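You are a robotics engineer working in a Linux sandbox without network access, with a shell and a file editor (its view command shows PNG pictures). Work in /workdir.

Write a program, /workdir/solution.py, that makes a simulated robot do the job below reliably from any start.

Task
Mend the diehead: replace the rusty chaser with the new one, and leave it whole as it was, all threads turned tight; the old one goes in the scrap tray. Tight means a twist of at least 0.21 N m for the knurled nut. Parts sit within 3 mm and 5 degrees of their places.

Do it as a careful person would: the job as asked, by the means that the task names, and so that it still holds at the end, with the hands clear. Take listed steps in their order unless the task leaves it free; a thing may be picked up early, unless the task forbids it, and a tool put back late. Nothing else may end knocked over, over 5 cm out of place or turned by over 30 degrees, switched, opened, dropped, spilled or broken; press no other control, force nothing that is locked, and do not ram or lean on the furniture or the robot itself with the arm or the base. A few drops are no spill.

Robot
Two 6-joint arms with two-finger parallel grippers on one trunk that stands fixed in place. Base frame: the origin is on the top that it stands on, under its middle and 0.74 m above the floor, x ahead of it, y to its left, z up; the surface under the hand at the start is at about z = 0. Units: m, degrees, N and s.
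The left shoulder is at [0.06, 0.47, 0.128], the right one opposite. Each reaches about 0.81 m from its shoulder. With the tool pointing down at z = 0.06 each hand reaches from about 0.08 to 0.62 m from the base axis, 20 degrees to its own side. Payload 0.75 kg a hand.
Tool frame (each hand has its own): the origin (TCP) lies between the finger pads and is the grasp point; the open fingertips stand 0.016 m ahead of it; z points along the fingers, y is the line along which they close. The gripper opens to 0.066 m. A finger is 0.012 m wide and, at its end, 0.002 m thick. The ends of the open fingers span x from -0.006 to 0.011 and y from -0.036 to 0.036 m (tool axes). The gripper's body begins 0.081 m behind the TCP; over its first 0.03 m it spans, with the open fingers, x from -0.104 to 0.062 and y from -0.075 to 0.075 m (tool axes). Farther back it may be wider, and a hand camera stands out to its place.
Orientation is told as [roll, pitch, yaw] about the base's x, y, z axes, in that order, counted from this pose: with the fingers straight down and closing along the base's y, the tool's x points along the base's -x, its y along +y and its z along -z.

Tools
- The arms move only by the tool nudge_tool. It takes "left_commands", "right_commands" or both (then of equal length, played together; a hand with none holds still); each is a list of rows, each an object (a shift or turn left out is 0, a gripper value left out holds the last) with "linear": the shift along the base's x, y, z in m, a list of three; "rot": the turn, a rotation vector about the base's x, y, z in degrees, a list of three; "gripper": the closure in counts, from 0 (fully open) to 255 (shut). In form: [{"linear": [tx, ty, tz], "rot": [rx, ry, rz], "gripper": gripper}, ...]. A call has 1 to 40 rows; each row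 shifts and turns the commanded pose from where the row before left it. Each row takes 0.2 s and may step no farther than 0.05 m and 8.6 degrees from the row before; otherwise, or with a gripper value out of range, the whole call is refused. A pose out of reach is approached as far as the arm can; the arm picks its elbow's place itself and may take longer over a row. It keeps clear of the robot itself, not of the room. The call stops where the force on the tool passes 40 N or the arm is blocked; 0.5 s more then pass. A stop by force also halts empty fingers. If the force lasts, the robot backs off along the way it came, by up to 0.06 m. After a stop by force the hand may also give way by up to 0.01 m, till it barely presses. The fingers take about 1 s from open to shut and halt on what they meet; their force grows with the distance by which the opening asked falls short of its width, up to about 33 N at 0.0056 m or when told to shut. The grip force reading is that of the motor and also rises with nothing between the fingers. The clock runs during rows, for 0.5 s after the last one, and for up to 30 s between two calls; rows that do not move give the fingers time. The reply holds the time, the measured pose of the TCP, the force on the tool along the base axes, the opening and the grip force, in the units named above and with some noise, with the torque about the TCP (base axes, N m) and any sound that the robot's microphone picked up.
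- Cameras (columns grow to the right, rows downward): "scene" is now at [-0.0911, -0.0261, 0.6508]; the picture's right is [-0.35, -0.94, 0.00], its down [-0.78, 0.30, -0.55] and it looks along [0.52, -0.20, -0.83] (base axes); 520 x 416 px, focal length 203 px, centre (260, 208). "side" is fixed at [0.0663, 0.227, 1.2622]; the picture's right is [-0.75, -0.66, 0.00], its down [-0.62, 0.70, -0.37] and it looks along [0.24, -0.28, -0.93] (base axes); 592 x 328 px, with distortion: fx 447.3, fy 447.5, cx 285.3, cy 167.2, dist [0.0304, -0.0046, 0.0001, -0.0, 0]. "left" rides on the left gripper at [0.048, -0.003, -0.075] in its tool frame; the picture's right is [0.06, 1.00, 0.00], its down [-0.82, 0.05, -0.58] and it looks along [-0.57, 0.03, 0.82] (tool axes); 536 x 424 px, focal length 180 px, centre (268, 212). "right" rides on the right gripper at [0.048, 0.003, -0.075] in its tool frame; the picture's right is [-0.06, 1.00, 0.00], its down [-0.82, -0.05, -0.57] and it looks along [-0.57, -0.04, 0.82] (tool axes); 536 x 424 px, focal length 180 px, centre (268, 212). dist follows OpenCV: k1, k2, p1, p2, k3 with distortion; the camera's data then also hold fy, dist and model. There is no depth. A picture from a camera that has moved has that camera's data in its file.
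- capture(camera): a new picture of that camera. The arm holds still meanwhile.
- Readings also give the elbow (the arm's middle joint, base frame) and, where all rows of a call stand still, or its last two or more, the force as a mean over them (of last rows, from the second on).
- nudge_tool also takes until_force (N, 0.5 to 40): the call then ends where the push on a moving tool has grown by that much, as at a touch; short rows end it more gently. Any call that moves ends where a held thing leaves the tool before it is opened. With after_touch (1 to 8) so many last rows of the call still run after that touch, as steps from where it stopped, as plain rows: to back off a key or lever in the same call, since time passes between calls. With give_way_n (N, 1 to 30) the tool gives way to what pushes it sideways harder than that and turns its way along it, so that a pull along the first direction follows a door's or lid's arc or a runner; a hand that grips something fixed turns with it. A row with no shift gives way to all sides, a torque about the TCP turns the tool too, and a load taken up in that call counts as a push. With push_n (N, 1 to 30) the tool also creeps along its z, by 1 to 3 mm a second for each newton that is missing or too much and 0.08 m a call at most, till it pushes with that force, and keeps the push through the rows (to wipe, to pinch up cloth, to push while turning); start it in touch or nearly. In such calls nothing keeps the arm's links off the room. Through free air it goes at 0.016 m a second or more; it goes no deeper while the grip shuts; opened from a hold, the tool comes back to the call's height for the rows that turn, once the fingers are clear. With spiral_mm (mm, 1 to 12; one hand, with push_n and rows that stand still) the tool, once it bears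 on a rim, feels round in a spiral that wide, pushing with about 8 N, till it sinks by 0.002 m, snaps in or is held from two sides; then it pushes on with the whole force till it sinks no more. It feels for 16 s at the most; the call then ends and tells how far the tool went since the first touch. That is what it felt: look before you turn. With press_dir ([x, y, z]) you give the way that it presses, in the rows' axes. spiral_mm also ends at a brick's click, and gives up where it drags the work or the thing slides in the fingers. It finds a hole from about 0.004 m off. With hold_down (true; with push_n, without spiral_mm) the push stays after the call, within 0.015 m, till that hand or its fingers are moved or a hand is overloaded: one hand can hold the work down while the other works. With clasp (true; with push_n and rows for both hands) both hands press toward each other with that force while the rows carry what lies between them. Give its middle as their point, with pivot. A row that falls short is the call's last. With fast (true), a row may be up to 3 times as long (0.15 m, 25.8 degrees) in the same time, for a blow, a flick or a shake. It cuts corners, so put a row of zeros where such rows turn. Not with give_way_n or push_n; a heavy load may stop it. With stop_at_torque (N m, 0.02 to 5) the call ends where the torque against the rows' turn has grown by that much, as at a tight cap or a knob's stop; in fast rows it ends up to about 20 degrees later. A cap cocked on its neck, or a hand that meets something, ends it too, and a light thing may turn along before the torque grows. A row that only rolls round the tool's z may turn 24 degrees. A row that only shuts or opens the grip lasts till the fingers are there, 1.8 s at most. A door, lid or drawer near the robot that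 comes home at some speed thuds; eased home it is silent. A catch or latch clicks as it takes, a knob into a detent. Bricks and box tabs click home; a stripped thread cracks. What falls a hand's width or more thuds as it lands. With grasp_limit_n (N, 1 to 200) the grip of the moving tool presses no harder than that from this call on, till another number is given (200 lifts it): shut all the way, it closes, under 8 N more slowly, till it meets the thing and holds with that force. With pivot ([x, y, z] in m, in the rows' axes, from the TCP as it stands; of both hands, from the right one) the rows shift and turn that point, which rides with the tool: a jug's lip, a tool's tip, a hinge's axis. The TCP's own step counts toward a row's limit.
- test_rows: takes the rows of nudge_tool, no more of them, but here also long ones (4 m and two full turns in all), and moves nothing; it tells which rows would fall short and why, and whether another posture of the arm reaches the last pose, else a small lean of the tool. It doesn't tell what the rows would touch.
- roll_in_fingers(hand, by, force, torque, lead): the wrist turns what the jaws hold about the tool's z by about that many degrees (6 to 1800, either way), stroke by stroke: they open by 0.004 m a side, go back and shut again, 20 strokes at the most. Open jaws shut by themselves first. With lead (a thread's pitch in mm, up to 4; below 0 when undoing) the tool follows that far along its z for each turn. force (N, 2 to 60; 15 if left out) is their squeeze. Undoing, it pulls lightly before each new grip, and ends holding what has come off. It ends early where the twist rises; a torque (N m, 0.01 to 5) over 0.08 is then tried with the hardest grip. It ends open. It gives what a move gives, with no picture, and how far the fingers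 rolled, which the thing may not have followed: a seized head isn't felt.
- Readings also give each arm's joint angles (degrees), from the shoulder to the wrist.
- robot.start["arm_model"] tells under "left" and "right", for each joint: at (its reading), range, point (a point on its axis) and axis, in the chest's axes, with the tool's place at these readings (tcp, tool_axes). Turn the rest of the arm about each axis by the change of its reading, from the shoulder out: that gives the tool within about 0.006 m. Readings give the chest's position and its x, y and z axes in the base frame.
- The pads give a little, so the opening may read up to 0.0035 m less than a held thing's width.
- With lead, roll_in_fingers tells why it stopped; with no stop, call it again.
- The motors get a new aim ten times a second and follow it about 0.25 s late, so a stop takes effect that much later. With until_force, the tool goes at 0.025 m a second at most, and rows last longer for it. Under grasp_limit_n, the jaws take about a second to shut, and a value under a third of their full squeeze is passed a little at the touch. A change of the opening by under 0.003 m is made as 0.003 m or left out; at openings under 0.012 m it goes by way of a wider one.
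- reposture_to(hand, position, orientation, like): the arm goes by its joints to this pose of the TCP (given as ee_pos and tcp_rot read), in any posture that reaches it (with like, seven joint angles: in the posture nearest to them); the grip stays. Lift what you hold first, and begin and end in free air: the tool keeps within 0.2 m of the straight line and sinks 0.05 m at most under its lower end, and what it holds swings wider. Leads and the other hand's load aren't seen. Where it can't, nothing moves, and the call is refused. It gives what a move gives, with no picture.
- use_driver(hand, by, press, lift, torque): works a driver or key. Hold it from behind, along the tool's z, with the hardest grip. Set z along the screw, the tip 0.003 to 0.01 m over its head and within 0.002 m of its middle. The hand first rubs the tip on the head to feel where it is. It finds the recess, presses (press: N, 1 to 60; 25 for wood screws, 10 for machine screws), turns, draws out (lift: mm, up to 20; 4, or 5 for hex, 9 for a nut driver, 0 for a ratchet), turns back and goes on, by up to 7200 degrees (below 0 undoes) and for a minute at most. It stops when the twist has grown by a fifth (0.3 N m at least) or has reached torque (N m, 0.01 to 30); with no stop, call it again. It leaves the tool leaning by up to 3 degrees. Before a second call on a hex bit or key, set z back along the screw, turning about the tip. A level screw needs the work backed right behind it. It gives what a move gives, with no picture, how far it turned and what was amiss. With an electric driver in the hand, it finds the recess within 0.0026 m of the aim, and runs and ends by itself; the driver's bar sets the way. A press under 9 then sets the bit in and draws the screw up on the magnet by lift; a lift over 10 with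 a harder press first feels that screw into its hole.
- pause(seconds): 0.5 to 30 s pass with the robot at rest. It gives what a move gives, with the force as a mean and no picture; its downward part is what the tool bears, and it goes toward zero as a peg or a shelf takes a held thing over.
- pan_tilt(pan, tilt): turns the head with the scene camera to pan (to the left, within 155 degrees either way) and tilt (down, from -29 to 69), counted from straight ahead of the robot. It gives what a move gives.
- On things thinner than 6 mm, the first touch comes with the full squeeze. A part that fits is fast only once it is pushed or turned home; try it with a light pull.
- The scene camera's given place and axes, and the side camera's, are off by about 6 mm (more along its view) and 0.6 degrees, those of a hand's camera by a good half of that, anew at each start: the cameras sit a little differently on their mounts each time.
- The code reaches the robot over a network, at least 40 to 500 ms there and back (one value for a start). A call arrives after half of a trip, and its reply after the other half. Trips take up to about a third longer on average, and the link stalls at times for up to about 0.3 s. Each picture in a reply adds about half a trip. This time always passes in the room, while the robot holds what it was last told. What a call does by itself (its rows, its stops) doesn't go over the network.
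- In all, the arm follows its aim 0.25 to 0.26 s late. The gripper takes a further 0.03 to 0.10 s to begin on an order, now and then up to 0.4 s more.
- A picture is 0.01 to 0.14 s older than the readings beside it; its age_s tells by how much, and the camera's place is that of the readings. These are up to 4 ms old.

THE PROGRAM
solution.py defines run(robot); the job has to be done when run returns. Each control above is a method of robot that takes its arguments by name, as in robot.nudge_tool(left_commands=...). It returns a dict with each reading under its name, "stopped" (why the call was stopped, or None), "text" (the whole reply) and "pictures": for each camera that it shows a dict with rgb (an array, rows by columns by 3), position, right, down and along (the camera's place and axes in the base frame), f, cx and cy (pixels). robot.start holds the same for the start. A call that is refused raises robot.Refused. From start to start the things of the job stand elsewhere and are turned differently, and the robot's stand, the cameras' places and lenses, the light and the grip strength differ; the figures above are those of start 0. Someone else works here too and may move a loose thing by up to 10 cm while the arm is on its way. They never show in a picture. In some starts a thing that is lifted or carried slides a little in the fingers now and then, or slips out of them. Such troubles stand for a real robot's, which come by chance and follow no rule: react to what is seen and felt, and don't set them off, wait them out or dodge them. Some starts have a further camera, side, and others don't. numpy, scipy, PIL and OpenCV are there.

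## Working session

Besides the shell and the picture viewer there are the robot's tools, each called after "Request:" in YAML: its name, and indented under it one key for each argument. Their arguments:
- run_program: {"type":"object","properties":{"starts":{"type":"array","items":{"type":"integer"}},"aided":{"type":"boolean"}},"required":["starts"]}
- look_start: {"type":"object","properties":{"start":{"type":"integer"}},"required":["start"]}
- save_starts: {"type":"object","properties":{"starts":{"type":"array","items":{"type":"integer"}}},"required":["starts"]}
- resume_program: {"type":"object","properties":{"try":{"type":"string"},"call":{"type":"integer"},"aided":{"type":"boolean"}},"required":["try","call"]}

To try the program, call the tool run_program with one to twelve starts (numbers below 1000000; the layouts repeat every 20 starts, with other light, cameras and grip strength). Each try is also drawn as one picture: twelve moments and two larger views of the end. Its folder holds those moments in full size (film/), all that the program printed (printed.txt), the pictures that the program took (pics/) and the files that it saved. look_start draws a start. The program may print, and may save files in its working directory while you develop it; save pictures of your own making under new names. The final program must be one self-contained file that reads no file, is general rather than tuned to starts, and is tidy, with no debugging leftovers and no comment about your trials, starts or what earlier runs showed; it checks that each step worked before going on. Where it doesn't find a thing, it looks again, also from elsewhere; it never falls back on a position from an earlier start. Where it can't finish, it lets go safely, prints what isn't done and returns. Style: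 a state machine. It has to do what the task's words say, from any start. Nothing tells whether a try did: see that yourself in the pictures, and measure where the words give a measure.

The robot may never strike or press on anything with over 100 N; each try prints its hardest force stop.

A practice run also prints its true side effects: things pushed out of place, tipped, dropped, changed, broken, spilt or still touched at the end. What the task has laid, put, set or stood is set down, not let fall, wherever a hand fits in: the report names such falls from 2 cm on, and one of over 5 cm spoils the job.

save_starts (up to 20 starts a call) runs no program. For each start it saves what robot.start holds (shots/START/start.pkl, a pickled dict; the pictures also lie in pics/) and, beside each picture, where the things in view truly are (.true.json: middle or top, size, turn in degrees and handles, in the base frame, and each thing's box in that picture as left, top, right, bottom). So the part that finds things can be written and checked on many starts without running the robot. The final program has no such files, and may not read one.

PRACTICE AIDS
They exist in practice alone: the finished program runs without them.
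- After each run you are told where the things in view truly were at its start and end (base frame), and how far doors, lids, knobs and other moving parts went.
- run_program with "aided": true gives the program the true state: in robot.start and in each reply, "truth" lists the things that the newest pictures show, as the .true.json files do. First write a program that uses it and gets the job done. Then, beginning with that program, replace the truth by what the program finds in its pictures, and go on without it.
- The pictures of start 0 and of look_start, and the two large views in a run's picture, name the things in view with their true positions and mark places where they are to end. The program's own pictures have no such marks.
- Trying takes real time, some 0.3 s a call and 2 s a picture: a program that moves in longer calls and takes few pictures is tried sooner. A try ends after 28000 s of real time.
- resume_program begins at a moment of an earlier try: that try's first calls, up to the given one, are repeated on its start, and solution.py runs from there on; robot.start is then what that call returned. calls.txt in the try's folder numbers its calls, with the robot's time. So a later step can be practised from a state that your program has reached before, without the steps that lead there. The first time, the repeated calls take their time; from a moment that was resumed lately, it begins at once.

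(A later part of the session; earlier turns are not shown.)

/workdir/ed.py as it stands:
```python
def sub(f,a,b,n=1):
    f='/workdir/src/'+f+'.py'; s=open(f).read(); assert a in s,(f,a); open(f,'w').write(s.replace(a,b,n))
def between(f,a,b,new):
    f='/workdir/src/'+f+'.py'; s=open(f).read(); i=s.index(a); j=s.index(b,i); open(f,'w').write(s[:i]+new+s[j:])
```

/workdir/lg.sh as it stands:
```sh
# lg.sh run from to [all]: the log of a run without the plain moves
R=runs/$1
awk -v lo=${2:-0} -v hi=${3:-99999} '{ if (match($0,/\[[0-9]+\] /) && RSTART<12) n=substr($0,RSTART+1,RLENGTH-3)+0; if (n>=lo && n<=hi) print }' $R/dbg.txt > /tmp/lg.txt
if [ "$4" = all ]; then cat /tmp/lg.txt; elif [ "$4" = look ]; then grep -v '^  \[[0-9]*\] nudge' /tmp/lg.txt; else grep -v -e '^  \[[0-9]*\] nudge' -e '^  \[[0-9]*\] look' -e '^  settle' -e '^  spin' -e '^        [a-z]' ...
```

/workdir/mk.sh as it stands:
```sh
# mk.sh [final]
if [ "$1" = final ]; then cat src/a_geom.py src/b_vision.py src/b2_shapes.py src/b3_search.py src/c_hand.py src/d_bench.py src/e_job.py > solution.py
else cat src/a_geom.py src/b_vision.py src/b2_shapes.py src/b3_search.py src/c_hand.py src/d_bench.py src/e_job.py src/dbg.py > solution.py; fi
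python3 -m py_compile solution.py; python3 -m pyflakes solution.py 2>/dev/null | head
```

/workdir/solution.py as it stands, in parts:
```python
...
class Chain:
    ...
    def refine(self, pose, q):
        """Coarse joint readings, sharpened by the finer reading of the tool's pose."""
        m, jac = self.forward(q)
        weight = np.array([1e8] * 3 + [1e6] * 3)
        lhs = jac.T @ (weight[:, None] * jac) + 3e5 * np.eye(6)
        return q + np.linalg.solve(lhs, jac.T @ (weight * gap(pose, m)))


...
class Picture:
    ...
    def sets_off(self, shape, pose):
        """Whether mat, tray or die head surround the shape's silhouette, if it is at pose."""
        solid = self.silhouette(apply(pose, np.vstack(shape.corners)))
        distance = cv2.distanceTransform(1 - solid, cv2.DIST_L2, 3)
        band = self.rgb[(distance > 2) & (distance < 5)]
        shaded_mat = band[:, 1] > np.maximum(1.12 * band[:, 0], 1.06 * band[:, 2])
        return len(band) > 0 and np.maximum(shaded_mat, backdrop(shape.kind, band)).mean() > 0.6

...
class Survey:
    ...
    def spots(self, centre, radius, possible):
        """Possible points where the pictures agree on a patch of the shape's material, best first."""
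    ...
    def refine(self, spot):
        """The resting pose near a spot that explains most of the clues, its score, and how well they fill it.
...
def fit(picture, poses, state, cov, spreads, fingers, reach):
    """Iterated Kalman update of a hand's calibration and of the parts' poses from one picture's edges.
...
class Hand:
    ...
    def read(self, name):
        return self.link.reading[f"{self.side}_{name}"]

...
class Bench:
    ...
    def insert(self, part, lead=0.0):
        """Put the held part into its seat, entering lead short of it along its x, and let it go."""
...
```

```bash
cd /workdir && for r in runs/03[4-7]* runs/040*; do grep -H -e 'LOST' $r/dbg.txt 2>/dev/null | cut -c1-200; done; for r in runs/03[4-7]* runs/040*; do grep -H 'survey steel' $r/dbg.txt 2>/dev/null | cut -c1-330; done | head -50
```

```text
runs/034_start200/dbg.txt:!! [261] LOST right nut last [-119. -174.] [([-216.0, -101.0, 20.0], 30.0, 0), ([0.0, -44.0, 109.0], 29.0, 0)]
runs/034_start200/dbg.txt:!! [340] LOST right nut last [-181. -207.] [([-216.0, -101.0, 20.0], 30.0, 0), ([-162.0, -206.0, 34.0], 13.0, 76)]
runs/034_start200/dbg.txt:!! [493] LOST cover last [-276. -192.] [([-340.0, -135.0, 11.0], -94.0, 0)]
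runs/034_start207/dbg.txt:!! [398] LOST cover last [-279.  234.] [([-279.0, 235.0, 37.0], -91.0, 0)]
runs/035_start213/dbg.txt:!! [615] LOST pipe guide last [-212.  134.] [([-221.0, 210.0, 14.0], -88.0, 0)]
runs/035_start217/dbg.txt:!! [329] LOST new chaser last [ 62. 187.] [([124.0, 12.0, 15.0], -18.0, 0)]
runs/035_start217/dbg.txt:!! [424] LOST cover last [-274. -150.] [([-354.0, -141.0, 11.0], -88.0, 0)]
runs/035_start218/dbg.txt:!! [312] LOST new chaser last [ -4. 126.] [([-4.0, 125.0, 42.0], 115.0, 0)]
runs/035_start218/dbg.txt:!! [388] LOST cover last [-301.  182.] [([-301.0, 182.0, 37.0], -91.0, 0)]
runs/035_start219/dbg.txt:!! [245] LOST right nut last [-147.   55.] [([-124.0, 108.0, 20.0], -11.0, 0), ([2.0, -48.0, 109.0], 35.0, 1)]
runs/036_start237/dbg.txt:!! [359] LOST new chaser last [-200.  252.] [([-200.0, 252.0, 15.0], 28.0, 0)]
runs/036_start4/dbg.txt:!! [84] LOST pipe guide last [-208.  128.] [([-1.0, 1.0, 104.0], -90.0, 1)]
runs/036_start4/dbg.txt:!! [207] LOST pipe guide last [-208.  128.] [([-170.0, 199.0, 14.0], 33.0, 180)]
runs/036_start4/dbg.txt:!! [285] LOST pipe guide last [-243.  135.] [([-248.0, 124.0, 23.0], 68.0, 75)]
runs/036_start4/dbg.txt:!! [319] LOST pipe guide last [-257.  133.] [([-253.0, 121.0, 23.0], 84.0, 75)]
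runs/036_start4/dbg.txt:!! [707] LOST new chaser last [113.  79.] [([113.0, 77.0, 15.0], -10.0, 0)]
runs/036_start4/dbg.txt:!! [763] LOST new chaser last [106.  62.] [([-10.0, 117.0, 7.0], 135.0, 90)]
runs/036_start5/dbg.txt:!! [375] LOST left nut last [-23. 122.] [([-148.0, 141.0, 20.0], 151.0, 180), ([-110.0, -187.0, 20.0], -9.0, 0)]
runs/036_start6/dbg.txt:!! [300] LOST cover last [11. 19.] [([10.0, 18.0, 82.0], -91.0, 11)]
runs/036_start6/dbg.txt:!! [405] LOST rusty chaser last [-51. -56.] [([-24.0, 24.0, 71.0], 135.0, 0)]
runs/036_start6/dbg.txt:!! [429] LOST rusty chaser last [-18.  18.] [([-20.0, 33.0, 53.0], -162.0, 90)]
runs/036_start6/dbg.txt:!! [453] LOST rusty chaser last [-17.  18.] [([-20.0, 33.0, 53.0], -162.0, 90)]
runs/036_start6/dbg.txt:!! [477] LOST rusty chaser last [-16.  19.] [([-20.0, 33.0, 53.0], -162.0, 90)]
runs/036_start6/dbg.txt:!! [501] LOST rusty chaser last [-17.  22.] [([-20.0, 33.0, 53.0], -162.0, 90)]
runs/036_start6/dbg.txt:!! [525] LOST rusty chaser last [-17.  19.] [([-20.0, 33.0, 53.0], -162.0, 90)]
runs/036_start6/dbg.txt:!! [549] LOST rusty chaser last [-15.  20.] [([-20.0, 33.0, 53.0], -162.0, 90)]
runs/036_start6/dbg.txt:!! [573] LOST rusty chaser last [-19.  22.] [([-20.0, 33.0, 53.0], -162.0, 90)]
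runs/036_start6/dbg.txt:!! [597] LOST rusty chaser last [-16.  18.] [([-20.0, 33.0, 53.0], -162.0, 90)]
runs/036_start8/dbg.txt:!! [74] LOST pipe guide last [ 8. -1.] [([-3.0, 1.0, 89.0], -98.0, 27)]
runs/036_start8/dbg.txt:!! [373] LOST rusty chaser last [-23.  26.] [([1.0, 6.0, 28.0], 154.0, 90)]
runs/036_start8/dbg.txt:!! [501] LOST rusty chaser last [-23.  26.] [([1.0, 6.0, 28.0], 154.0, 90)]
runs/036_start8/dbg.txt:!! [526] LOST rusty chaser last [16.  2.] [([1.0, 6.0, 28.0], 154.0, 90)]
runs/036_start8/dbg.txt:!! [652] LOST rusty chaser last [16.  2.] [([1.0, 6.0, 28.0], 154.0, 90)]
runs/036_start8/dbg.txt:!! [779] LOST rusty chaser last [16.  2.] [([1.0, 6.0, 28.0], 154.0, 90)]
runs/036_start8/dbg.txt:!! [802] LOST rusty chaser last [20.  2.] [([1.0, 6.0, 28.0], 154.0, 90)]
runs/036_start8/dbg.txt:!! [824] LOST rusty chaser last [16. -2.] [([1.0, 6.0, 28.0], 154.0, 90)]
runs/036_start8/dbg.txt:!! [846] LOST rusty chaser last [16. -3.] [([1.0, 6.0, 28.0], 154.0, 90)]
runs/036_start8/dbg.txt:!! [960] LOST rusty chaser last [16. -3.] [([1.0, 6.0, 28.0], 154.0, 90)]
runs/037_start6/dbg.txt:!! [429] LOST rusty chaser last [-18.  18.] []
runs/037_start6/dbg.txt:!! [453] LOST rusty chaser last [-17.  22.] [([-20.0, 33.0, 53.0], -162.0, 90)]
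runs/037_start6/dbg.txt:!! [477] LOST rusty chaser last [-17.  22.] [([-20.0, 33.0, 53.0], -162.0, 90)]
runs/037_start6/dbg.txt:!! [501] LOST rusty chaser last [-18.  22.] [([-20.0, 33.0, 53.0], -162.0, 90)]
runs/037_start6/dbg.txt:!! [525] LOST rusty chaser last [-18.  21.] [([-20.0, 33.0, 53.0], -162.0, 90)]
runs/040_start311/dbg.txt:!! [64] LOST pipe guide last [ 0. -0.] [([0.0, 0.0, 77.0], -90.0, 0)]
runs/040_start311/dbg.txt:!! [312] LOST rusty chaser last [-24.  22.] [([-24.0, 23.0, 75.0], 135.0, 0)]
runs/040_start311/dbg.txt:!! [426] LOST rusty chaser last [-199.  217.] [([-15.0, 27.0, 77.0], 118.0, 73)]
runs/040_start311/dbg.txt:!! [485] LOST rusty chaser last [-166.  322.] [([-152.0, 326.0, 13.0], 101.0, 67)]
runs/040_start311/dbg.txt:!! [544] LOST rusty chaser last [-166.  324.] [([-152.0, 326.0, 13.0], 101.0, 67)]
runs/040_start311/dbg.txt:!! [603] LOST rusty chaser last [-167.  323.] [([-152.0, 326.0, 13.0], 101.0, 67)]
runs/040_start311/dbg.txt:!! [663] LOST rusty chaser last [-167.  324.] [([-152.0, 326.0, 13.0], 101.0, 67)]
runs/040_start311/dbg.txt:!! [722] LOST rusty chaser last [-167.  324.] [([-152.0, 326.0, 13.0], 101.0, 67)]
runs/040_start311/dbg.txt:!! [759] LOST rusty chaser last [-167.  323.] [([-152.0, 326.0, 13.0], 101.0, 67)]
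runs/040_start311/dbg.txt:!! [819] LOST rusty chaser last [-167.  324.] [([-152.0, 326.0, 13.0], 101.0, 67)]
runs/040_start312/dbg.txt:!! [281] LOST cover last [-201. -102.] [([-1.0, -1.0, 92.0], -90.0, 0)]
runs/040_start312/dbg.txt:!! [313] LOST cover last [-136.  -71.] [([-223.0, -49.0, 11.0], -91.0, 0)]
runs/040_start312/dbg.txt:!! [527] LOST left nut last [ 0. 45.] [([0.0, 45.0, 86.0], -94.0, 0), ([-179.0, -147.0, 20.0], 19.0, 0)]
runs/034_start200/dbg.txt:  * [272] survey steel cpu 49.8 n=5 [ -67. -126.   13.] t76 s0.24 f0.46 o1.0; [ -15. -290.   20.] t179 s0.23 f0.51 o1.0; [  63. -295.   13.] t76 s0.11 f0.40 o0.6; [ -88. -281.   20.] t0 s0.19 f0.26 o0.2; [ -16. -289.   20.] t179 s0.22 f0.49 o1.0; [ -65. -126.   12.] t76 s0.24 f0.49 o1.0;
runs/034_start200/dbg.txt:  * [282] survey steel cpu 37.6 n=2 [ -66. -125.   12.] t76 s0.35 f0.46 o1.0; [ -66. -124.   13.] t76 s0.32 f0.43 o1.0;
runs/034_start200/dbg.txt:  * [316] survey steel cpu 27.0 n=4 [-162. -205.   13.] t75 s0.22 f0.47 o1.0; [ -16. -291.   20.] t180 s0.19 f0.40 o1.0; [ -14. -291.   20.] t179 s0.20 f0.41 o1.0; [ -80. -300.   13.] t76 s0.26 f0.47 o0.2; [ -86. -281.   20.] t1 s0.25 f0.36 o0.0; [  69. -298.   12.] t76 s0.09 f0.38 o0.6;
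runs/034_start200/dbg.txt:  * [326] survey steel cpu 4.6 n=1 [-160. -206.   13.] t76 s0.32 f0.42 o1.0;
runs/034_start200/dbg.txt:  * [350] survey steel cpu 24.6 n=3 [ -77. -215.   12.] t76 s0.21 f0.41 o1.0; [ -16. -291.   20.] t179 s0.15 f0.34 o1.0; [ -96. -284.   20.] t1 s0.22 f0.31 o0.0; [-309. -413.   12.] t76 s-0.05 f-0.23 o0.6; [ -14. -292.   20.] t180 s0.15 f0.33 o1.0; [-261. -325.   13.] t76 s-0.03 f-0.08 o0.6;
runs/034_start200/dbg.txt:  * [360] survey steel cpu 7.2 n=1 [ -75. -214.   12.] t76 s0.38 f0.51 o1.0;
runs/034_start200/dbg.txt:  * [392] survey steel cpu 22.3 n=2 [-163. -201.   20.] t1 s0.46 f0.69 o1.0; [ -93. -282.   20.] t0 s0.24 f0.34 o0.2; [ -15. -298.   12.] t76 s0.13 f0.33 o1.0; [-332. -420.   12.] t76 s-0.03 f-0.11 o0.8; [-266. -324.   13.] t76 s-0.03 f-0.08 o0.6; [ -80. -302.   13.] t76 s0.26 f0.47 o0.4;
runs/034_start200/dbg.txt:  * [402] survey steel cpu 3.8 n=1 [-162. -200.   20.] t1 s0.62 f0.63 o1.0;
runs/035_start217/dbg.txt:  * [340] survey steel cpu 65.2 n=2 [122.  12.  15.] t0 s0.25 f0.55 o0.8; [-112.  251.   18.] t90 s0.01 f0.06 o0.2; [124.  11.  15.] t1 s0.25 f0.56 o0.8; [10. 53. 88.] t63 s0.03 f0.07 o0.6; [ 3. 56. 72.] t50 s0.01 f0.03 o0.8; [-116.  295.   18.] t90 s-0.03 f-0.06 o0.2;
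runs/035_start217/dbg.txt:  * [351] survey steel cpu 15.9 n=1 [122.  12.  16.] t3 s0.58 f0.67 o1.0;
runs/035_start218/dbg.txt:  * [323] survey steel cpu 83.9 n=1 [ -8. 135.  15.] t1 s0.43 f0.75 o1.0; [-110.  209.   18.] t90 s0.04 f0.10 o0.0; [-4. 35. 92.] t61 s0.06 f0.10 o0.0; [-35.   9.  62.] t137 s0.09 f0.16 o0.6; [-12.   5.  69.] t65 s0.09 f0.17 o0.2; [ 1. 47. 61.] t1 s-0.05 f-0.04 o0.2;
runs/035_start218/dbg.txt:  * [333] survey steel cpu 13.4 n=1 [ -7. 133.  16.] t1 s0.52 f0.59 o1.0;
runs/035_start219/dbg.txt:  * [256] survey steel cpu 49.8 n=2 [-90. -22.  15.] t77 s0.20 f0.39 o1.0; [-132.  203.   13.] t76 s0.10 f0.27 o0.2; [-126.  217.   12.] t76 s0.10 f0.28 o0.2; [-90. -24.  12.] t77 s0.21 f0.43 o1.0; [-341.  257.   13.] t76 s0.05 f0.23 o0.6; [-125.  200.   20.] t180 s0.05 f0.11 o0.2;
runs/035_start219/dbg.txt:  * [266] survey steel cpu 28.7 n=2 [-92. -22.  13.] t79 s0.44 f0.57 o1.0; [-91. -22.  13.] t81 s0.41 f0.54 o1.0;
runs/035_start219/dbg.txt:  * [297] survey steel cpu 22.9 n=1 [-207.  102.   20.] t0 s0.56 f0.83 o1.0; [-129.  200.   12.] t76 s0.10 f0.22 o0.2; [-129.  263.   13.] t76 s0.02 f0.07 o0.2; [-134.  202.   12.] t76 s0.10 f0.23 o0.2; [-212.  301.   20.] t180 s0.01 f0.05 o0.6; [-129.  288.   13.] t76 s0.01 f0.04 o0.2;
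runs/035_start219/dbg.txt:  * [307] survey steel cpu 7.0 n=1 [-206.  101.   20.] t1 s0.76 f0.77 o1.0;
runs/036_start237/dbg.txt:  * [370] survey steel cpu 27.9 n=1 [-200.  251.   15.] t1 s0.41 f0.73 o1.0; [-104.  300.   15.] t1 s0.06 f0.12 o0.0; [-98. 198.  18.] t90 s0.06 f0.14 o0.0; [-103.  248.   18.] t89 s0.04 f0.10 o0.0; [-332.  401.   15.] t0 s0.15 f0.38 o0.4; [-334.  402.   15.] t180 s0.15 f0.35 o0.4;
runs/036_start237/dbg.txt:  * [380] survey steel cpu 7.5 n=1 [-200.  251.   15.] t0 s0.56 f0.63 o1.0;
runs/036_start4/dbg.txt:  * [718] survey steel cpu 95.7 n=1 [116.  78.  16.] t2 s0.38 f0.71 o1.0; [49. 22. 69.] t140 s0.02 f0.04 o0.4; [ 6. 28. 81.] t117 s0.10 f0.16 o0.2; [-17.  11.  62.] t11 s0.10 f0.15 o0.2; [ 52. 238.  18.] t90 s-0.06 f-0.16 o0.0; [  3. -19.  68.] t123 s0.08 f0.18 o0.6;
runs/036_start4/dbg.txt:  * [728] survey steel cpu 14.6 n=1 [115.  78.  15.] t1 s0.58 f0.66 o1.0;
runs/036_start4/dbg.txt:  * [774] survey steel cpu 95.4 n=1 [ -9. 117.   8.] t89 s0.60 f0.74 o1.0; [ 69. 229.  16.] t179 s-0.01 f-0.01 o0.0; [21. 46. 66.] t48 s0.02 f0.04 o0.4; [10. 30. 85.] t43 s0.08 f0.11 o0.2; [  7. -22.  74.] t63 s0.07 f0.16 o0.2; [-23. -70.  18.] t118 s-0.01 f-0.24 o0.2;
runs/036_start4/dbg.txt:  * [793] survey steel cpu 15.2 n=1 [-10. 117.   7.] t90 s1.08 f0.76 o1.0;
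runs/036_start4/dbg.txt:  * [825] survey steel cpu 72.8 n=2 [-195.   59.    7.] t90 s0.71 f0.82 o1.0; [-123.  199.   15.] t179 s0.02 f0.06 o0.2; [-125.  196.   18.] t90 s0.02 f0.05 o0.2; [-62.   2.  67.] t144 s0.15 f0.29 o1.0; [ 1. -0. 18.] t158 s-0.07 f-0.51 o0.2; [-7. -2. 72.] t133 s0.02 f0.06 o0.6;
runs/036_start4/dbg.txt:  * [844] survey steel cpu 4.3 n=1 [-195.   59.    8.] t88 s1.01 f0.73 o1.0;
runs/036_start4/dbg.txt:  * [878] survey steel cpu 59.7 n=1 [-196.  201.   15.] t1 s0.38 f0.71 o1.0; [-117.  248.   15.] t1 s0.07 f0.14 o0.0; [-117.  201.   15.] t179 s0.03 f0.08 o0.0; [-117.  300.   15.] t179 s-0.00 f0.01 o0.0; [-49.  25.  68.] t25 s0.06 f0.16 o0.8; [-46.  21.  66.] t22 s0.06 f0.15 o0.8;
runs/036_start4/dbg.txt:  * [888] survey steel cpu 4.1 n=1 [-196.  201.   15.] t1 s0.50 f0.59 o1.0;
runs/036_start5/dbg.txt:  * [386] survey steel cpu 26.3 n=2 [-148.  140.   20.] t179 s0.25 f0.49 o1.0; [-148.  140.   20.] t180 s0.25 f0.48 o1.0; [ 73. 227.  13.] t76 s-0.02 f-0.05 o0.0; [-119.  204.   13.] t76 s0.01 f0.03 o0.2; [-112.  261.   12.] t76 s-0.00 f0.01 o0.0; [-115.  277.   12.] t76 s0.00 f0.01 o0.0;
runs/036_start5/dbg.txt:  * [396] survey steel cpu 7.9 n=2 [-149.  140.   20.] t179 s0.44 f0.54 o1.0; [-148.  140.   20.] t180 s0.42 f0.52 o1.0;
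runs/036_start5/dbg.txt:  * [431] survey steel cpu 46.4 n=3 [-189. -184.   12.] t76 s0.11 f0.24 o1.0; [  -8. -292.   13.] t75 s0.15 f0.42 o0.8; [ -99. -284.   20.] t1 s0.22 f0.35 o0.6; [  -4. -365.   20.] t0 s0.06 f0.16 o0.2; [ -39. -201.   23.] t122 s-0.15 f-0.22 o1.0; [ -85. -392.   13.] t76 s0.09 f0.27 o0.4;
runs/036_start5/dbg.txt:  * [442] survey steel cpu 6.1 n=1 [-189. -183.   13.] t76 s0.21 f0.28 o1.0;
runs/036_start5/dbg.txt:  * [474] survey steel cpu 39.4 n=4 [-170. -263.   20.] t2 s0.46 f0.71 o1.0; [  -5. -296.   12.] t76 s0.17 f0.43 o1.0; [ -96. -300.   13.] t76 s0.34 f0.60 o0.8; [  10. -440.   12.] t76 s0.04 f0.17 o0.6; [-100. -380.   13.] t76 s0.06 f0.13 o0.8; [  42. -292.   20.] t1 s0.09 f0.23 o0.6;
runs/036_start5/dbg.txt:  * [484] survey steel cpu 6.3 n=1 [-172. -262.   20.] t0 s0.68 f0.66 o1.0;
```

```bash
cd /workdir && cat > /tmp/p.py <<'EOF'
import sys; sys.path.insert(0,'/workdir')
from ed import *
between('b3_search','''    def find(self, centre, radius, possible):''','''

class Grip:''','''    def stands_out(self, pose, fill):
        """Whether most pictures show it against a plain ground or, if it is well filled, against known parts."""
        return np.mean([picture.sets_off(self.shape, pose, (clues[..., 1] > 0) & (fill > 0.4))
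                        for picture, clues in self.views]) > 0.5

    def find(self, centre, radius, possible):
        """The poses in which the pictures show the shape over possible points near centre, best first."""
        found = sorted((self.refine(spot) for spot in self.spots(centre, radius, possible)), key=lambda fit: -fit[1])
        return [pose for pose, score, fill in found if score > 0.06 and fill > 0.2 and self.stands_out(pose, fill)]
''')
EOF
python3 /tmp/p.py; sh mk.sh final; awk 'length>120' solution.py; sh mk.sh; ls stress.txt; W=200 sh lg.sh 040_start312 500 530 all | cut -c1-190
```

```text
  [500] nudge 2  t=1271.1 l [0.3533, 0.018, 0.1046] [-4.5, -0.6, 84.4] F[0.9, -2.0, 1.0] M[-0.02, -0.05, 0.01] w=0.0476 g=0.1
  settle 2 [-0.2 -0.1 -0.6] [ 0.2 -0.  -0.2]
  [501] nudge 1  t=1272.2 l [0.3533, 0.0184, 0.1032] [-4.4, -0.7, 84.4] F[2.8, -4.5, 0.6] M[0.1, 0.02, 0.02] w=0.0476 g=0.1
  [502] nudge 1  t=1273.8 l [0.3536, 0.0187, 0.1028] [-4.4, -0.7, 84.4] F[0.5, -2.3, -1.2] M[0.0, 0.02, 0.0] w=0.0278 g=33.0
  [503] nudge 39 {'stop_at_torque': 0.15} t=1284.2 l [0.3527, 0.0181, 0.1018] [-1.4, 4.4, 157.7] F[3.7, -5.2, -3.6] M[-0.17, -0.12, 0.02] w=0.0278 g=32.9
  spin 287/286 drift [-0.9 -0.6 -1.1] lean [ 0.1 -0.3] twist 0.03
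  [504] nudge 1  t=1285.4 l [0.3527, 0.018, 0.1018] [-1.1, 4.9, 157.6] F[6.4, -11.1, 2.6] M[0.4, 0.06, 0.07] w=0.0278 g=32.0
  [505] nudge 1  t=1286.8 l [0.352, 0.0192, 0.101] [-1.3, 4.6, 157.6] F[2.7, -4.1, 0.3] M[-0.08, -0.07, 0.02] w=0.0476 g=0.1
  [506] nudge 37  t=1295.2 l [0.3514, 0.0191, 0.1039] [-4.9, -0.1, 84.2] F[1.3, -2.7, 0.3] M[0.08, -0.01, 0.02] w=0.0476 g=0.1
  spin -287/-287 drift [-0.6 -0.1  2.9] lean [ 0.4 -0.3] twist 0.01
  [507] look l [ -2.  46. 104.] d [ 0.1 -0.2  0. ] [ 0. -0.  0.] diehe:11/14 cover:52/52 leftn:39/40
        left nut [ 0.  45.  68.1]  yaw -0.0 | err [0. 0. 0.] Tyaw 133.0 Ttilt 0
  * [507] sight left nut True 39/40 | err [0. 0. 0.] Tyaw 133.0 Ttilt 0
  [508] nudge 2  t=1297.2 l [0.3517, 0.0192, 0.1039] [-4.8, -0.1, 84.2] F[-0.3, 0.1, 0.2] M[0.06, 0.09, 0.0] w=0.0476 g=0.1
  [509] nudge 2  t=1298.5 l [0.3534, 0.0189, 0.1037] [-5.0, 0.2, 84.3] F[0.5, -1.9, 0.3] M[0.06, 0.02, 0.02] w=0.0476 g=0.1
  settle 2 [-0.   0.8 -0.7] [-0.6 -0.5 -0.1]
  [510] nudge 1  t=1299.7 l [0.3534, 0.019, 0.1024] [-5.0, 0.2, 84.3] F[1.8, -3.8, 0.5] M[0.12, 0.02, -0.02] w=0.0476 g=0.0
  [511] nudge 1  t=1301.3 l [0.3534, 0.0191, 0.1024] [-5.0, 0.2, 84.3] F[0.2, -0.9, -0.2] M[-0.06, 0.03, 0.02] w=0.0276 g=32.7
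  [512] nudge 39 {'stop_at_torque': 0.15} t=1312.9 l [0.3523, 0.0181, 0.1006] [-1.0, 5.1, 157.9] F[2.7, -4.7, -0.1] M[-0.25, 0.0, 0.05] w=0.0273 g=32.9
  spin 286/286 drift [-1.  -1.  -1.8] lean [ 0.6 -0.9] twist 0.07
  [513] nudge 1  t=1314.1 l [0.3523, 0.018, 0.1006] [-1.0, 5.1, 157.9] F[4.0, -5.7, 0.5] M[-0.06, 0.19, 0.01] w=0.0273 g=33.3
  [514] nudge 1  t=1315.6 l [0.3515, 0.0192, 0.0975] [-1.2, 4.9, 157.9] F[3.8, -5.7, 0.1] M[0.04, 0.09, 0.02] w=0.0484 g=0.0
  [515] nudge 37  t=1324.0 l [0.3513, 0.017, 0.1011] [-5.2, 0.6, 83.6] F[0.5, -2.0, -0.2] M[-0.02, -0.02, 0.01] w=0.0484 g=0.1
  spin -286/-286 drift [-0.2 -2.2  3.6] lean [ 0.7 -1.1] twist 0.01
  [516] look l [ -2.  44. 101.] d [-0.1  0.  -0.1] [0. 0. 0.] diehe:9/10 cover:51/51 leftn:38/40
        left nut [ 0. 45. 67.]  yaw -0.0 | err [ 0.  0. -0.] Tyaw -154.0 Ttilt 0
  * [516] sight left nut True 38/40 | err [ 0.  0. -0.] Tyaw -154.0 Ttilt 0
  [517] nudge 2  t=1326.1 l [0.3521, 0.0186, 0.1043] [-4.9, -0.2, 84.3] F[-3.2, 5.2, -1.1] M[-0.08, -0.03, -0.01] w=0.0484 g=0.1
  [518] nudge 2  t=1327.6 l [0.3555, 0.0187, 0.106] [-5.0, 0.2, 84.4] F[1.2, -1.8, 0.5] M[0.07, 0.07, 0.03] w=0.0484 g=0.0
  [519] nudge 2  t=1329.0 l [0.3526, 0.0157, 0.1034] [-4.1, -0.1, 84.3] F[-2.6, 4.8, -0.9] M[-0.05, -0.06, 0.01] w=0.0484 g=0.1
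  [520] nudge 2  t=1330.3 l [0.354, 0.0175, 0.1024] [-4.1, -0.4, 84.7] F[3.6, -3.3, 1.0] M[0.03, 0.1, 0.01] w=0.0484 g=0.1
  settle 4 [ 0.4 -0.6 -0.7] [0.  0.4 0.1]
  [521] nudge 1  t=1331.5 l [0.3543, 0.0184, 0.1018] [-4.2, -0.6, 84.7] F[1.5, -0.8, 0.0] M[-0.06, 0.0, 0.04] w=0.0484 g=0.1
  [522] nudge 1  t=1333.1 l [0.3535, 0.0181, 0.1011] [-4.2, -0.7, 84.6] F[3.0, -3.1, -0.4] M[0.09, -0.09, 0.04] w=0.0281 g=32.9
  [523] nudge 39 {'stop_at_torque': 0.15} t=1341.8 l [0.3534, 0.018, 0.1] [-1.3, 4.2, 158.3] F[3.4, -4.2, -2.8] M[0.03, -0.09, 0.05] w=0.0281 g=32.9
  spin 286/286 drift [-0.1 -0.1 -1.1] lean [-0.1 -0.3] twist 0.05
  [524] nudge 1  t=1343.0 l [0.3534, 0.018, 0.1] [-1.3, 4.2, 158.3] F[4.8, -6.9, 0.9] M[0.13, -0.02, 0.03] w=0.0281 g=33.3
  [525] nudge 1  t=1344.4 l [0.3532, 0.0182, 0.0999] [-1.3, 4.1, 158.3] F[1.5, -3.0, -0.2] M[-0.07, -0.06, 0.0] w=0.0481 g=0.0
  [526] nudge 37  t=1352.7 l [0.3082, 0.0003, 0.097] [-2.4, -0.7, 78.8] F[-16.4, 5.9, -1.7] M[0.17, 0.07, -0.23] w=0.0458 g=0.2
  spin -285/-286 drift [-44.6 -17.6  -2.4] lean [-2.   0.6] twist -0.24
  [527] look l [-45.  27.  97.] d [-0.2 -1.  -0. ] [-0.1  0.  -0.2] diehe:31/32 cover:68/80 leftn:7/9
        left nut [ 0.  45.  65.8]  yaw -0.0 | err [ 0.  0. -0.] Tyaw -94.0 Ttilt 0
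  * [527] sight left nut False 0/0 | err [0. 0. 1.] Tyaw -94.0 Ttilt 0
!! [527] fit_nuts: the left nut isn't where it was
CK 527 lost left nut
!! [527] LOST left nut last [ 0. 45.] [([0.0, 45.0, 86.0], -94.0, 0), ([-179.0, -147.0, 20.0], 19.0, 0)]
  [528] nudge 3  t=1355.0 l [0.352, 0.0298, 0.1367] [-3.2, -2.0, 84.2] F[0.6, -0.3, -2.2] M[-0.06, -0.01, 0.02] w=0.0481 g=0.1
  [529] nudge 20  t=1360.0 l [0.3344, 0.0408, 0.1496] [3.9, -2.0, -59.2] F[2.5, -3.2, -0.3] M[-0.03, -0.07, 0.03] w=0.066 g=0.1
  [530] look l [-20.  68. 149.] d [-0.3  0.3 -0.3] [ 0.  -0.1 -0.1] diehe:54/56 cover:86/100 leftn:40/40
        left nut [ 0.  45.  66.1]  yaw -0.0 | err [0. 0. 0.] Tyaw -95.0 Ttilt 0
  * [530] sits left nut True
  * [530] seek left nut mid [ 0. 45. 86.] tilt 0 z [0. 0. 1.] x [1. 0. 0.] seated True | err [0. 0. 0.] Tyaw -95.0 Ttilt 0
  * [530] locate left nut
CK 530 fit_nuts t=1360.0 cpu=119Traceback (most recent call last):
  File "/tmp/p.py", line 3, in <module>
    between('b3_search','''    def find(self, centre, radius, possible):''','''
    ~~~~~~~^^^^^^^^^^^^^^^^^^^^^^^^^^^^^^^^^^^^^^^^^^^^^^^^^^^^^^^^^^^^^^^^^^^^
    
    
    ...<8 lines>...
            return [pose for pose, score, fill in found if score > 0.06 and fill > 0.2 and self.stands_out(pose, fill)]
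            ^^^^^^^^^^^^^^^^^^^^^^^^^^^^^^^^^^^^^^^^^^^^^^^^^^^^^^^^^^^^^^^^^^^^^^^^^^^^^^^^^^^^^^^^^^^^^^^^^^^^^^^^^^^
    ''')
    ^^^^
  File "/workdir/ed.py", line 4, in between
    f='/workdir/src/'+f+'.py'; s=open(f).read(); i=s.index(a); j=s.index(b,i); open(f,'w').write(s[:i]+new+s[j:])
                                                                 ~~~~~~~^^^^^
ValueError: substring not found
ls: cannot access 'stress.txt': No such file or directory
```

```bash
cd /workdir && cat > /tmp/p.py <<'EOF'
f='/workdir/src/b3_search.py'; s=open(f).read(); i=s.index('    def find(self, centre, radius, possible):')
open(f,'w').write(s[:i]+'''    def stands_out(self, pose, fill):
        """Whether most pictures show it against a plain ground or, if it is well filled, against known parts."""
        return np.mean([picture.sets_off(self.shape, pose, (clues[..., 1] > 0) & (fill > 0.4))
                        for picture, clues in self.views]) > 0.5

    def find(self, centre, radius, possible):
        """The poses in which the pictures show the shape over possible points near centre, best first."""
        found = sorted((self.refine(spot) for spot in self.spots(centre, radius, possible)), key=lambda fit: -fit[1])
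        return [pose for pose, score, fill in found if score > 0.06 and fill > 0.2 and self.stands_out(pose, fill)]
''')
EOF
python3 /tmp/p.py; sh mk.sh final; awk 'length>120' solution.py; diff solution.py solution_039.py; sh mk.sh
```

```text
273,274c273,274
<     def sets_off(self, shape, pose, known=False):
<         """Whether mat, tray, die head or the known pixels surround the shape's silhouette, if it is at pose."""
---
>     def sets_off(self, shape, pose):
>         """Whether mat, tray or die head surround the shape's silhouette, if it is at pose."""
277,279c277,279
<         band = (distance > 2) & (distance < 5)
<         shaded_mat = self.rgb[..., 1] > np.maximum(1.12 * self.rgb[..., 0], 1.06 * self.rgb[..., 2])
<         return band.any() and np.maximum((shaded_mat | known)[band], backdrop(shape.kind, self.rgb[band])).mean() > 0.6
---
>         band = self.rgb[(distance > 2) & (distance < 5)]
>         shaded_mat = band[:, 1] > np.maximum(1.12 * band[:, 0], 1.06 * band[:, 2])
>         return len(band) > 0 and np.maximum(shaded_mat, backdrop(shape.kind, band)).mean() > 0.6
592d591
< OVER_HUB = 0.106
712,716d710
<     def stands_out(self, pose, fill):
<         """Whether most pictures show it against a plain ground or, if it is well filled, against known parts."""
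<         return np.mean([picture.sets_off(self.shape, pose, (clues[..., 1] > 0) & (fill > 0.4))
<                         for picture, clues in self.views]) > 0.5
< 
720c714,715
<         return [pose for pose, score, fill in found if score > 0.06 and fill > 0.2 and self.stands_out(pose, fill)]
---
>         return [pose for pose, score, fill in found if score > 0.06 and fill > 0.2
>                 and np.mean([picture.sets_off(self.shape, pose) for picture, _ in self.views]) > 0.5]
1221,1224c1216,1217
<                 part.pose = upright(*part.middle[:2], 0, yaw_of(part.pose))
<                 confirmed = self.confirm(part)
<                 part.pose = part.shape.turned_like(part.pose, last)
<                 return confirmed
---
>                 part.pose = part.shape.turned_like(upright(*part.middle[:2], 0, yaw_of(part.pose)), last)
>                 return self.confirm(part)
1586,1591d1578
<     def wind_back(self, hand, roll):
<         """Turn the open fingers round a nut till the wrist stands at roll, high enough to pass the cover's hub."""
<         if hand.pose[2, 3] < OVER_HUB - 0.001:
<             hand.dip(np.zeros(3), hand.pose[2, 3] - OVER_HUB)
<         hand.spin(roll - hand.roll)
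< 
1608c1595
<             self.wind_back(hand, STROKE / 2)
---
>             hand.spin(STROKE / 2 - hand.roll)
1627c1614
<             self.wind_back(hand, -STROKE / 2)
---
>             hand.spin(-STROKE / 2 - hand.roll)
```

Request:
run_program:
  starts: [313,314,315,316]
  aided: true

```text
start 313: the program ran to its end; ended at 1370 s after 654 calls; force stops 0; side effects: none; picture: runs/041_start313/film.png
truly, at the start (base frame, m): chaser middle [0.331, 0.009, 0.045], turned -45.0 degrees; chaser middle [0.331, 0.057, 0.045], turned 45.0 degrees; new chaser middle [0.383, 0.178, 0.015], turned -167.0 degrees; chaser middle [0.283, 0.009, 0.045], turned -135.0 degrees; die head cover middle [0.307, 0.033, 0.07], turned -90.0 degrees; pipe guide middle [0.307, 0.033, 0.077], turned -90.0 degrees; knurled nut middle [0.307, 0.078, 0.086], turned -90.0 degrees; knurled nut middle [0.307, -0.012, 0.086], turned -90.0 degrees; rusty chaser middle [0.283, 0.057, 0.045], turned 135.0 degrees; scrap tray top [0.354, -0.156, 0.004], turned -90.0 degrees; stop rod middle [0.374, 0.25, 0.059], turned -90.0 degrees; scrap tray middle [0.354, -0.156, 0.015], turned -90.0 degrees; taper shank middle [0.287, 0.29, 0.047], turned -90.0 degrees; planet pin middle [0.2, 0.235, 0.036], turned -90.0 degrees; sun gear spindle middle [0.374, 0.33, 0.058], turned -90.0 degrees; planet pin middle [0.2, 0.282, 0.036], turned -90.0 degrees
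truly, at the end (base frame, m): chaser middle [0.331, 0.009, 0.045], turned -45.0 degrees; chaser middle [0.331, 0.057, 0.045], turned 45.0 degrees; new chaser middle [0.283, 0.057, 0.045], turned 135.0 degrees; die head cover middle [0.307, 0.033, 0.07], turned -90.0 degrees; pipe guide middle [0.307, 0.032, 0.077], turned -90.0 degrees; knurled nut middle [0.307, 0.078, 0.086], turned 176.0 degrees; knurled nut middle [0.307, -0.012, 0.086], turned -63.0 degrees; rusty chaser middle [0.354, -0.155, 0.019], turned 90.0 degrees; scrap tray top [0.354, -0.156, 0.004], turned -90.0 degrees; blue ringed tap middle [0.287, -0.344, 0.064], turned -90.0 degrees; red ringed tap middle [0.222, -0.344, 0.054], turned -90.0 degrees; taper shank middle [0.287, 0.29, 0.047], turned -90.0 degrees; planet pin middle [0.2, 0.329, 0.036], turned -90.0 degrees; yellow ringed tap middle [0.352, -0.344, 0.049], turned -90.0 degrees; planet pin middle [0.2, 0.282, 0.036], turned -90.0 degrees; rod buffer middle [0.2, 0.382, 0.023], turned -90.0 degrees
[483] The left nut is tight at 0.43 N m.
[613] The right nut is tight at 0.45 N m.
[654] Done: the new chaser is in, the die head is whole and the rusty chaser is in the scrap tray.
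[654] END None t=1370 cpu=30

start 314: the program ran to its end; ended at 1549 s after 720 calls; force stops 0; side effects: none; picture: runs/041_start314/film.png
truly, at the start (base frame, m): chaser middle [0.381, -0.041, 0.045], turned -45.0 degrees; chaser middle [0.381, 0.007, 0.045], turned 45.0 degrees; new chaser middle [0.337, 0.114, 0.015], turned -21.0 degrees; die head cover middle [0.357, -0.017, 0.07], turned -90.0 degrees; pipe guide middle [0.357, -0.017, 0.077], turned -90.0 degrees; knurled nut middle [0.357, 0.028, 0.086], turned -90.0 degrees; knurled nut middle [0.357, -0.062, 0.086], turned -90.0 degrees; scrap tray top [0.318, -0.196, 0.004], turned -98.0 degrees; stop rod middle [0.424, 0.2, 0.059], turned -90.0 degrees; scrap tray middle [0.318, -0.196, 0.015], turned -98.0 degrees; planet pin middle [0.25, 0.185, 0.036], turned -90.0 degrees; taper shank middle [0.337, 0.24, 0.047], turned -90.0 degrees; planet pin middle [0.25, 0.232, 0.036], turned -90.0 degrees; blue banded die middle [0.27, -0.31, 0.011], turned -90.0 degrees; red banded die middle [0.344, -0.31, 0.007], turned -90.0 degrees; sun gear spindle middle [0.424, 0.28, 0.058], turned -90.0 degrees
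truly, at the end (base frame, m): chaser middle [0.381, -0.041, 0.045], turned -45.0 degrees; chaser middle [0.381, 0.007, 0.045], turned 45.0 degrees; new chaser middle [0.333, 0.007, 0.045], turned 135.0 degrees; die head cover middle [0.357, -0.017, 0.07], turned -90.0 degrees; pipe guide middle [0.357, -0.017, 0.077], turned -89.0 degrees; knurled nut middle [0.357, 0.028, 0.086], turned 103.0 degrees; knurled nut middle [0.357, -0.062, 0.086], turned 93.0 degrees; rusty chaser middle [0.32, -0.194, 0.019], turned 82.0 degrees; scrap tray top [0.318, -0.196, 0.004], turned -98.0 degrees; red ringed tap middle [0.272, -0.394, 0.054], turned -90.0 degrees; blue ringed tap middle [0.337, -0.394, 0.064], turned -90.0 degrees; planet pin middle [0.25, 0.279, 0.036], turned -90.0 degrees; rod buffer middle [0.25, 0.332, 0.023], turned -90.0 degrees; thrust collar middle [0.25, 0.388, 0.016], turned -90.0 degrees; flanged bush middle [0.25, 0.446, 0.021], turned -90.0 degrees; planet pin middle [0.25, 0.232, 0.036], turned -90.0 degrees
[364] fit_cover: the cover isn't where it was
[364] LOST cover last [-291. -146.] [([-273.0, -67.0, 11.0], -90.0, 0)]
[551] The left nut is tight at 0.42 N m.
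[677] The right nut is tight at 0.44 N m.
[720] Done: the new chaser is in, the die head is whole and the rusty chaser is in the scrap tray.
[720] END None t=1549 cpu=54

start 315: the program ran to its end; ended at 1416 s after 656 calls; force stops 0; side effects: none; picture: runs/041_start315/film.png
truly, at the start (base frame, m): chaser middle [0.381, -0.043, 0.045], turned 45.0 degrees; new chaser middle [0.267, -0.05, 0.015], turned 50.0 degrees; die head cover middle [0.357, -0.067, 0.07], turned -90.0 degrees; pipe guide middle [0.357, -0.067, 0.077], turned -90.0 degrees; knurled nut middle [0.357, -0.022, 0.086], turned -90.0 degrees; knurled nut middle [0.357, -0.112, 0.086], turned -90.0 degrees; scrap tray top [0.393, -0.25, 0.004], turned -81.0 degrees; planet pin middle [0.25, 0.135, 0.036], turned -90.0 degrees; stop rod middle [0.424, 0.15, 0.059], turned -90.0 degrees; planet pin middle [0.25, 0.182, 0.036], turned -90.0 degrees; taper shank middle [0.337, 0.19, 0.047], turned -90.0 degrees; planet pin middle [0.25, 0.229, 0.036], turned -90.0 degrees; scrap tray middle [0.393, -0.25, 0.015], turned -81.0 degrees; sun gear spindle middle [0.424, 0.23, 0.058], turned -90.0 degrees; rod buffer middle [0.25, 0.282, 0.023], turned -90.0 degrees; blue banded die middle [0.27, -0.36, 0.011], turned -90.0 degrees
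truly, at the end (base frame, m): chaser middle [0.381, -0.091, 0.045], turned -45.0 degrees; new chaser middle [0.333, -0.042, 0.045], turned 135.0 degrees; die head cover middle [0.357, -0.067, 0.07], turned -90.0 degrees; pipe guide middle [0.358, -0.066, 0.077], turned -90.0 degrees; knurled nut middle [0.357, -0.022, 0.086], turned 112.0 degrees; knurled nut middle [0.357, -0.112, 0.086], turned -100.0 degrees; rusty chaser middle [0.394, -0.248, 0.019], turned 100.0 degrees; scrap tray top [0.393, -0.25, 0.004], turned -81.0 degrees; red ringed tap middle [0.272, -0.444, 0.054], turned -90.0 degrees; blue ringed tap middle [0.337, -0.444, 0.064], turned -90.0 degrees; flanged bush middle [0.25, 0.396, 0.021], turned -90.0 degrees; thrust collar middle [0.25, 0.338, 0.016], turned -90.0 degrees; rod buffer middle [0.25, 0.282, 0.023], turned -90.0 degrees; blue banded die middle [0.27, -0.36, 0.011], turned -90.0 degrees; planet pin middle [0.25, 0.229, 0.036], turned -90.0 degrees; planet gear middle [0.252, 0.46, 0.023], turned -68.0 degrees
[488] The left nut is tight at 0.50 N m.
[616] The right nut is tight at 0.43 N m.
[656] Done: the new chaser is in, the die head is whole and the rusty chaser is in the scrap tray.
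[656] END None t=1416 cpu=32

start 316: the program ran to its end; ended at 1845 s after 752 calls; force stops 0; side effects: none; picture: runs/041_start316/film.png
truly, at the start (base frame, m): chaser middle [0.331, -0.041, 0.045], turned -45.0 degrees; chaser middle [0.331, 0.007, 0.045], turned 45.0 degrees; new chaser middle [0.195, 0.047, 0.015], turned -88.0 degrees; chaser middle [0.283, -0.041, 0.045], turned -135.0 degrees; die head cover middle [0.307, -0.017, 0.07], turned -90.0 degrees; pipe guide middle [0.307, -0.017, 0.077], turned -90.0 degrees; knurled nut middle [0.307, 0.028, 0.086], turned -90.0 degrees; knurled nut middle [0.307, -0.062, 0.086], turned -90.0 degrees; scrap tray top [0.188, -0.177, 0.004], turned -68.0 degrees; stop rod middle [0.374, 0.2, 0.059], turned -90.0 degrees; taper shank middle [0.287, 0.24, 0.047], turned -90.0 degrees; planet pin middle [0.2, 0.185, 0.036], turned -90.0 degrees; sun gear spindle middle [0.374, 0.28, 0.058], turned -90.0 degrees; scrap tray middle [0.188, -0.177, 0.015], turned -68.0 degrees; red banded die middle [0.294, -0.31, 0.007], turned -90.0 degrees; green banded die middle [0.369, -0.31, 0.009], turned -90.0 degrees
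truly, at the end (base frame, m): chaser middle [0.331, -0.041, 0.045], turned -45.0 degrees; chaser middle [0.331, 0.007, 0.045], turned 45.0 degrees; new chaser middle [0.283, 0.007, 0.045], turned 135.0 degrees; die head cover middle [0.307, -0.017, 0.07], turned -90.0 degrees; pipe guide middle [0.307, -0.016, 0.077], turned -90.0 degrees; knurled nut middle [0.307, 0.028, 0.086], turned 112.0 degrees; knurled nut middle [0.307, -0.062, 0.086], turned 137.0 degrees; rusty chaser middle [0.188, -0.177, 0.019], turned 112.0 degrees; scrap tray top [0.188, -0.177, 0.004], turned -68.0 degrees; blue ringed tap middle [0.287, -0.394, 0.064], turned -90.0 degrees; red ringed tap middle [0.222, -0.394, 0.054], turned -90.0 degrees; planet pin middle [0.2, 0.279, 0.036], turned -90.0 degrees; rod buffer middle [0.2, 0.332, 0.023], turned -90.0 degrees; yellow ringed tap middle [0.352, -0.394, 0.049], turned -90.0 degrees; thrust collar middle [0.2, 0.388, 0.016], turned -90.0 degrees; taper shank middle [0.287, 0.24, 0.047], turned -90.0 degrees
[480] The left nut is tight at 0.47 N m.
[487] fit_nuts: the right nut isn't where it was
[487] LOST right nut last [-253. -153.] [([0.0, 45.0, 86.0], 111.0, 0), ([-214.0, -84.0, 20.0], -96.0, 180)]
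[710] The right nut is tight at 0.42 N m.
[752] Done: the new chaser is in, the die head is whole and the rusty chaser is in the scrap tray.
[752] END None t=1844 cpu=134
```

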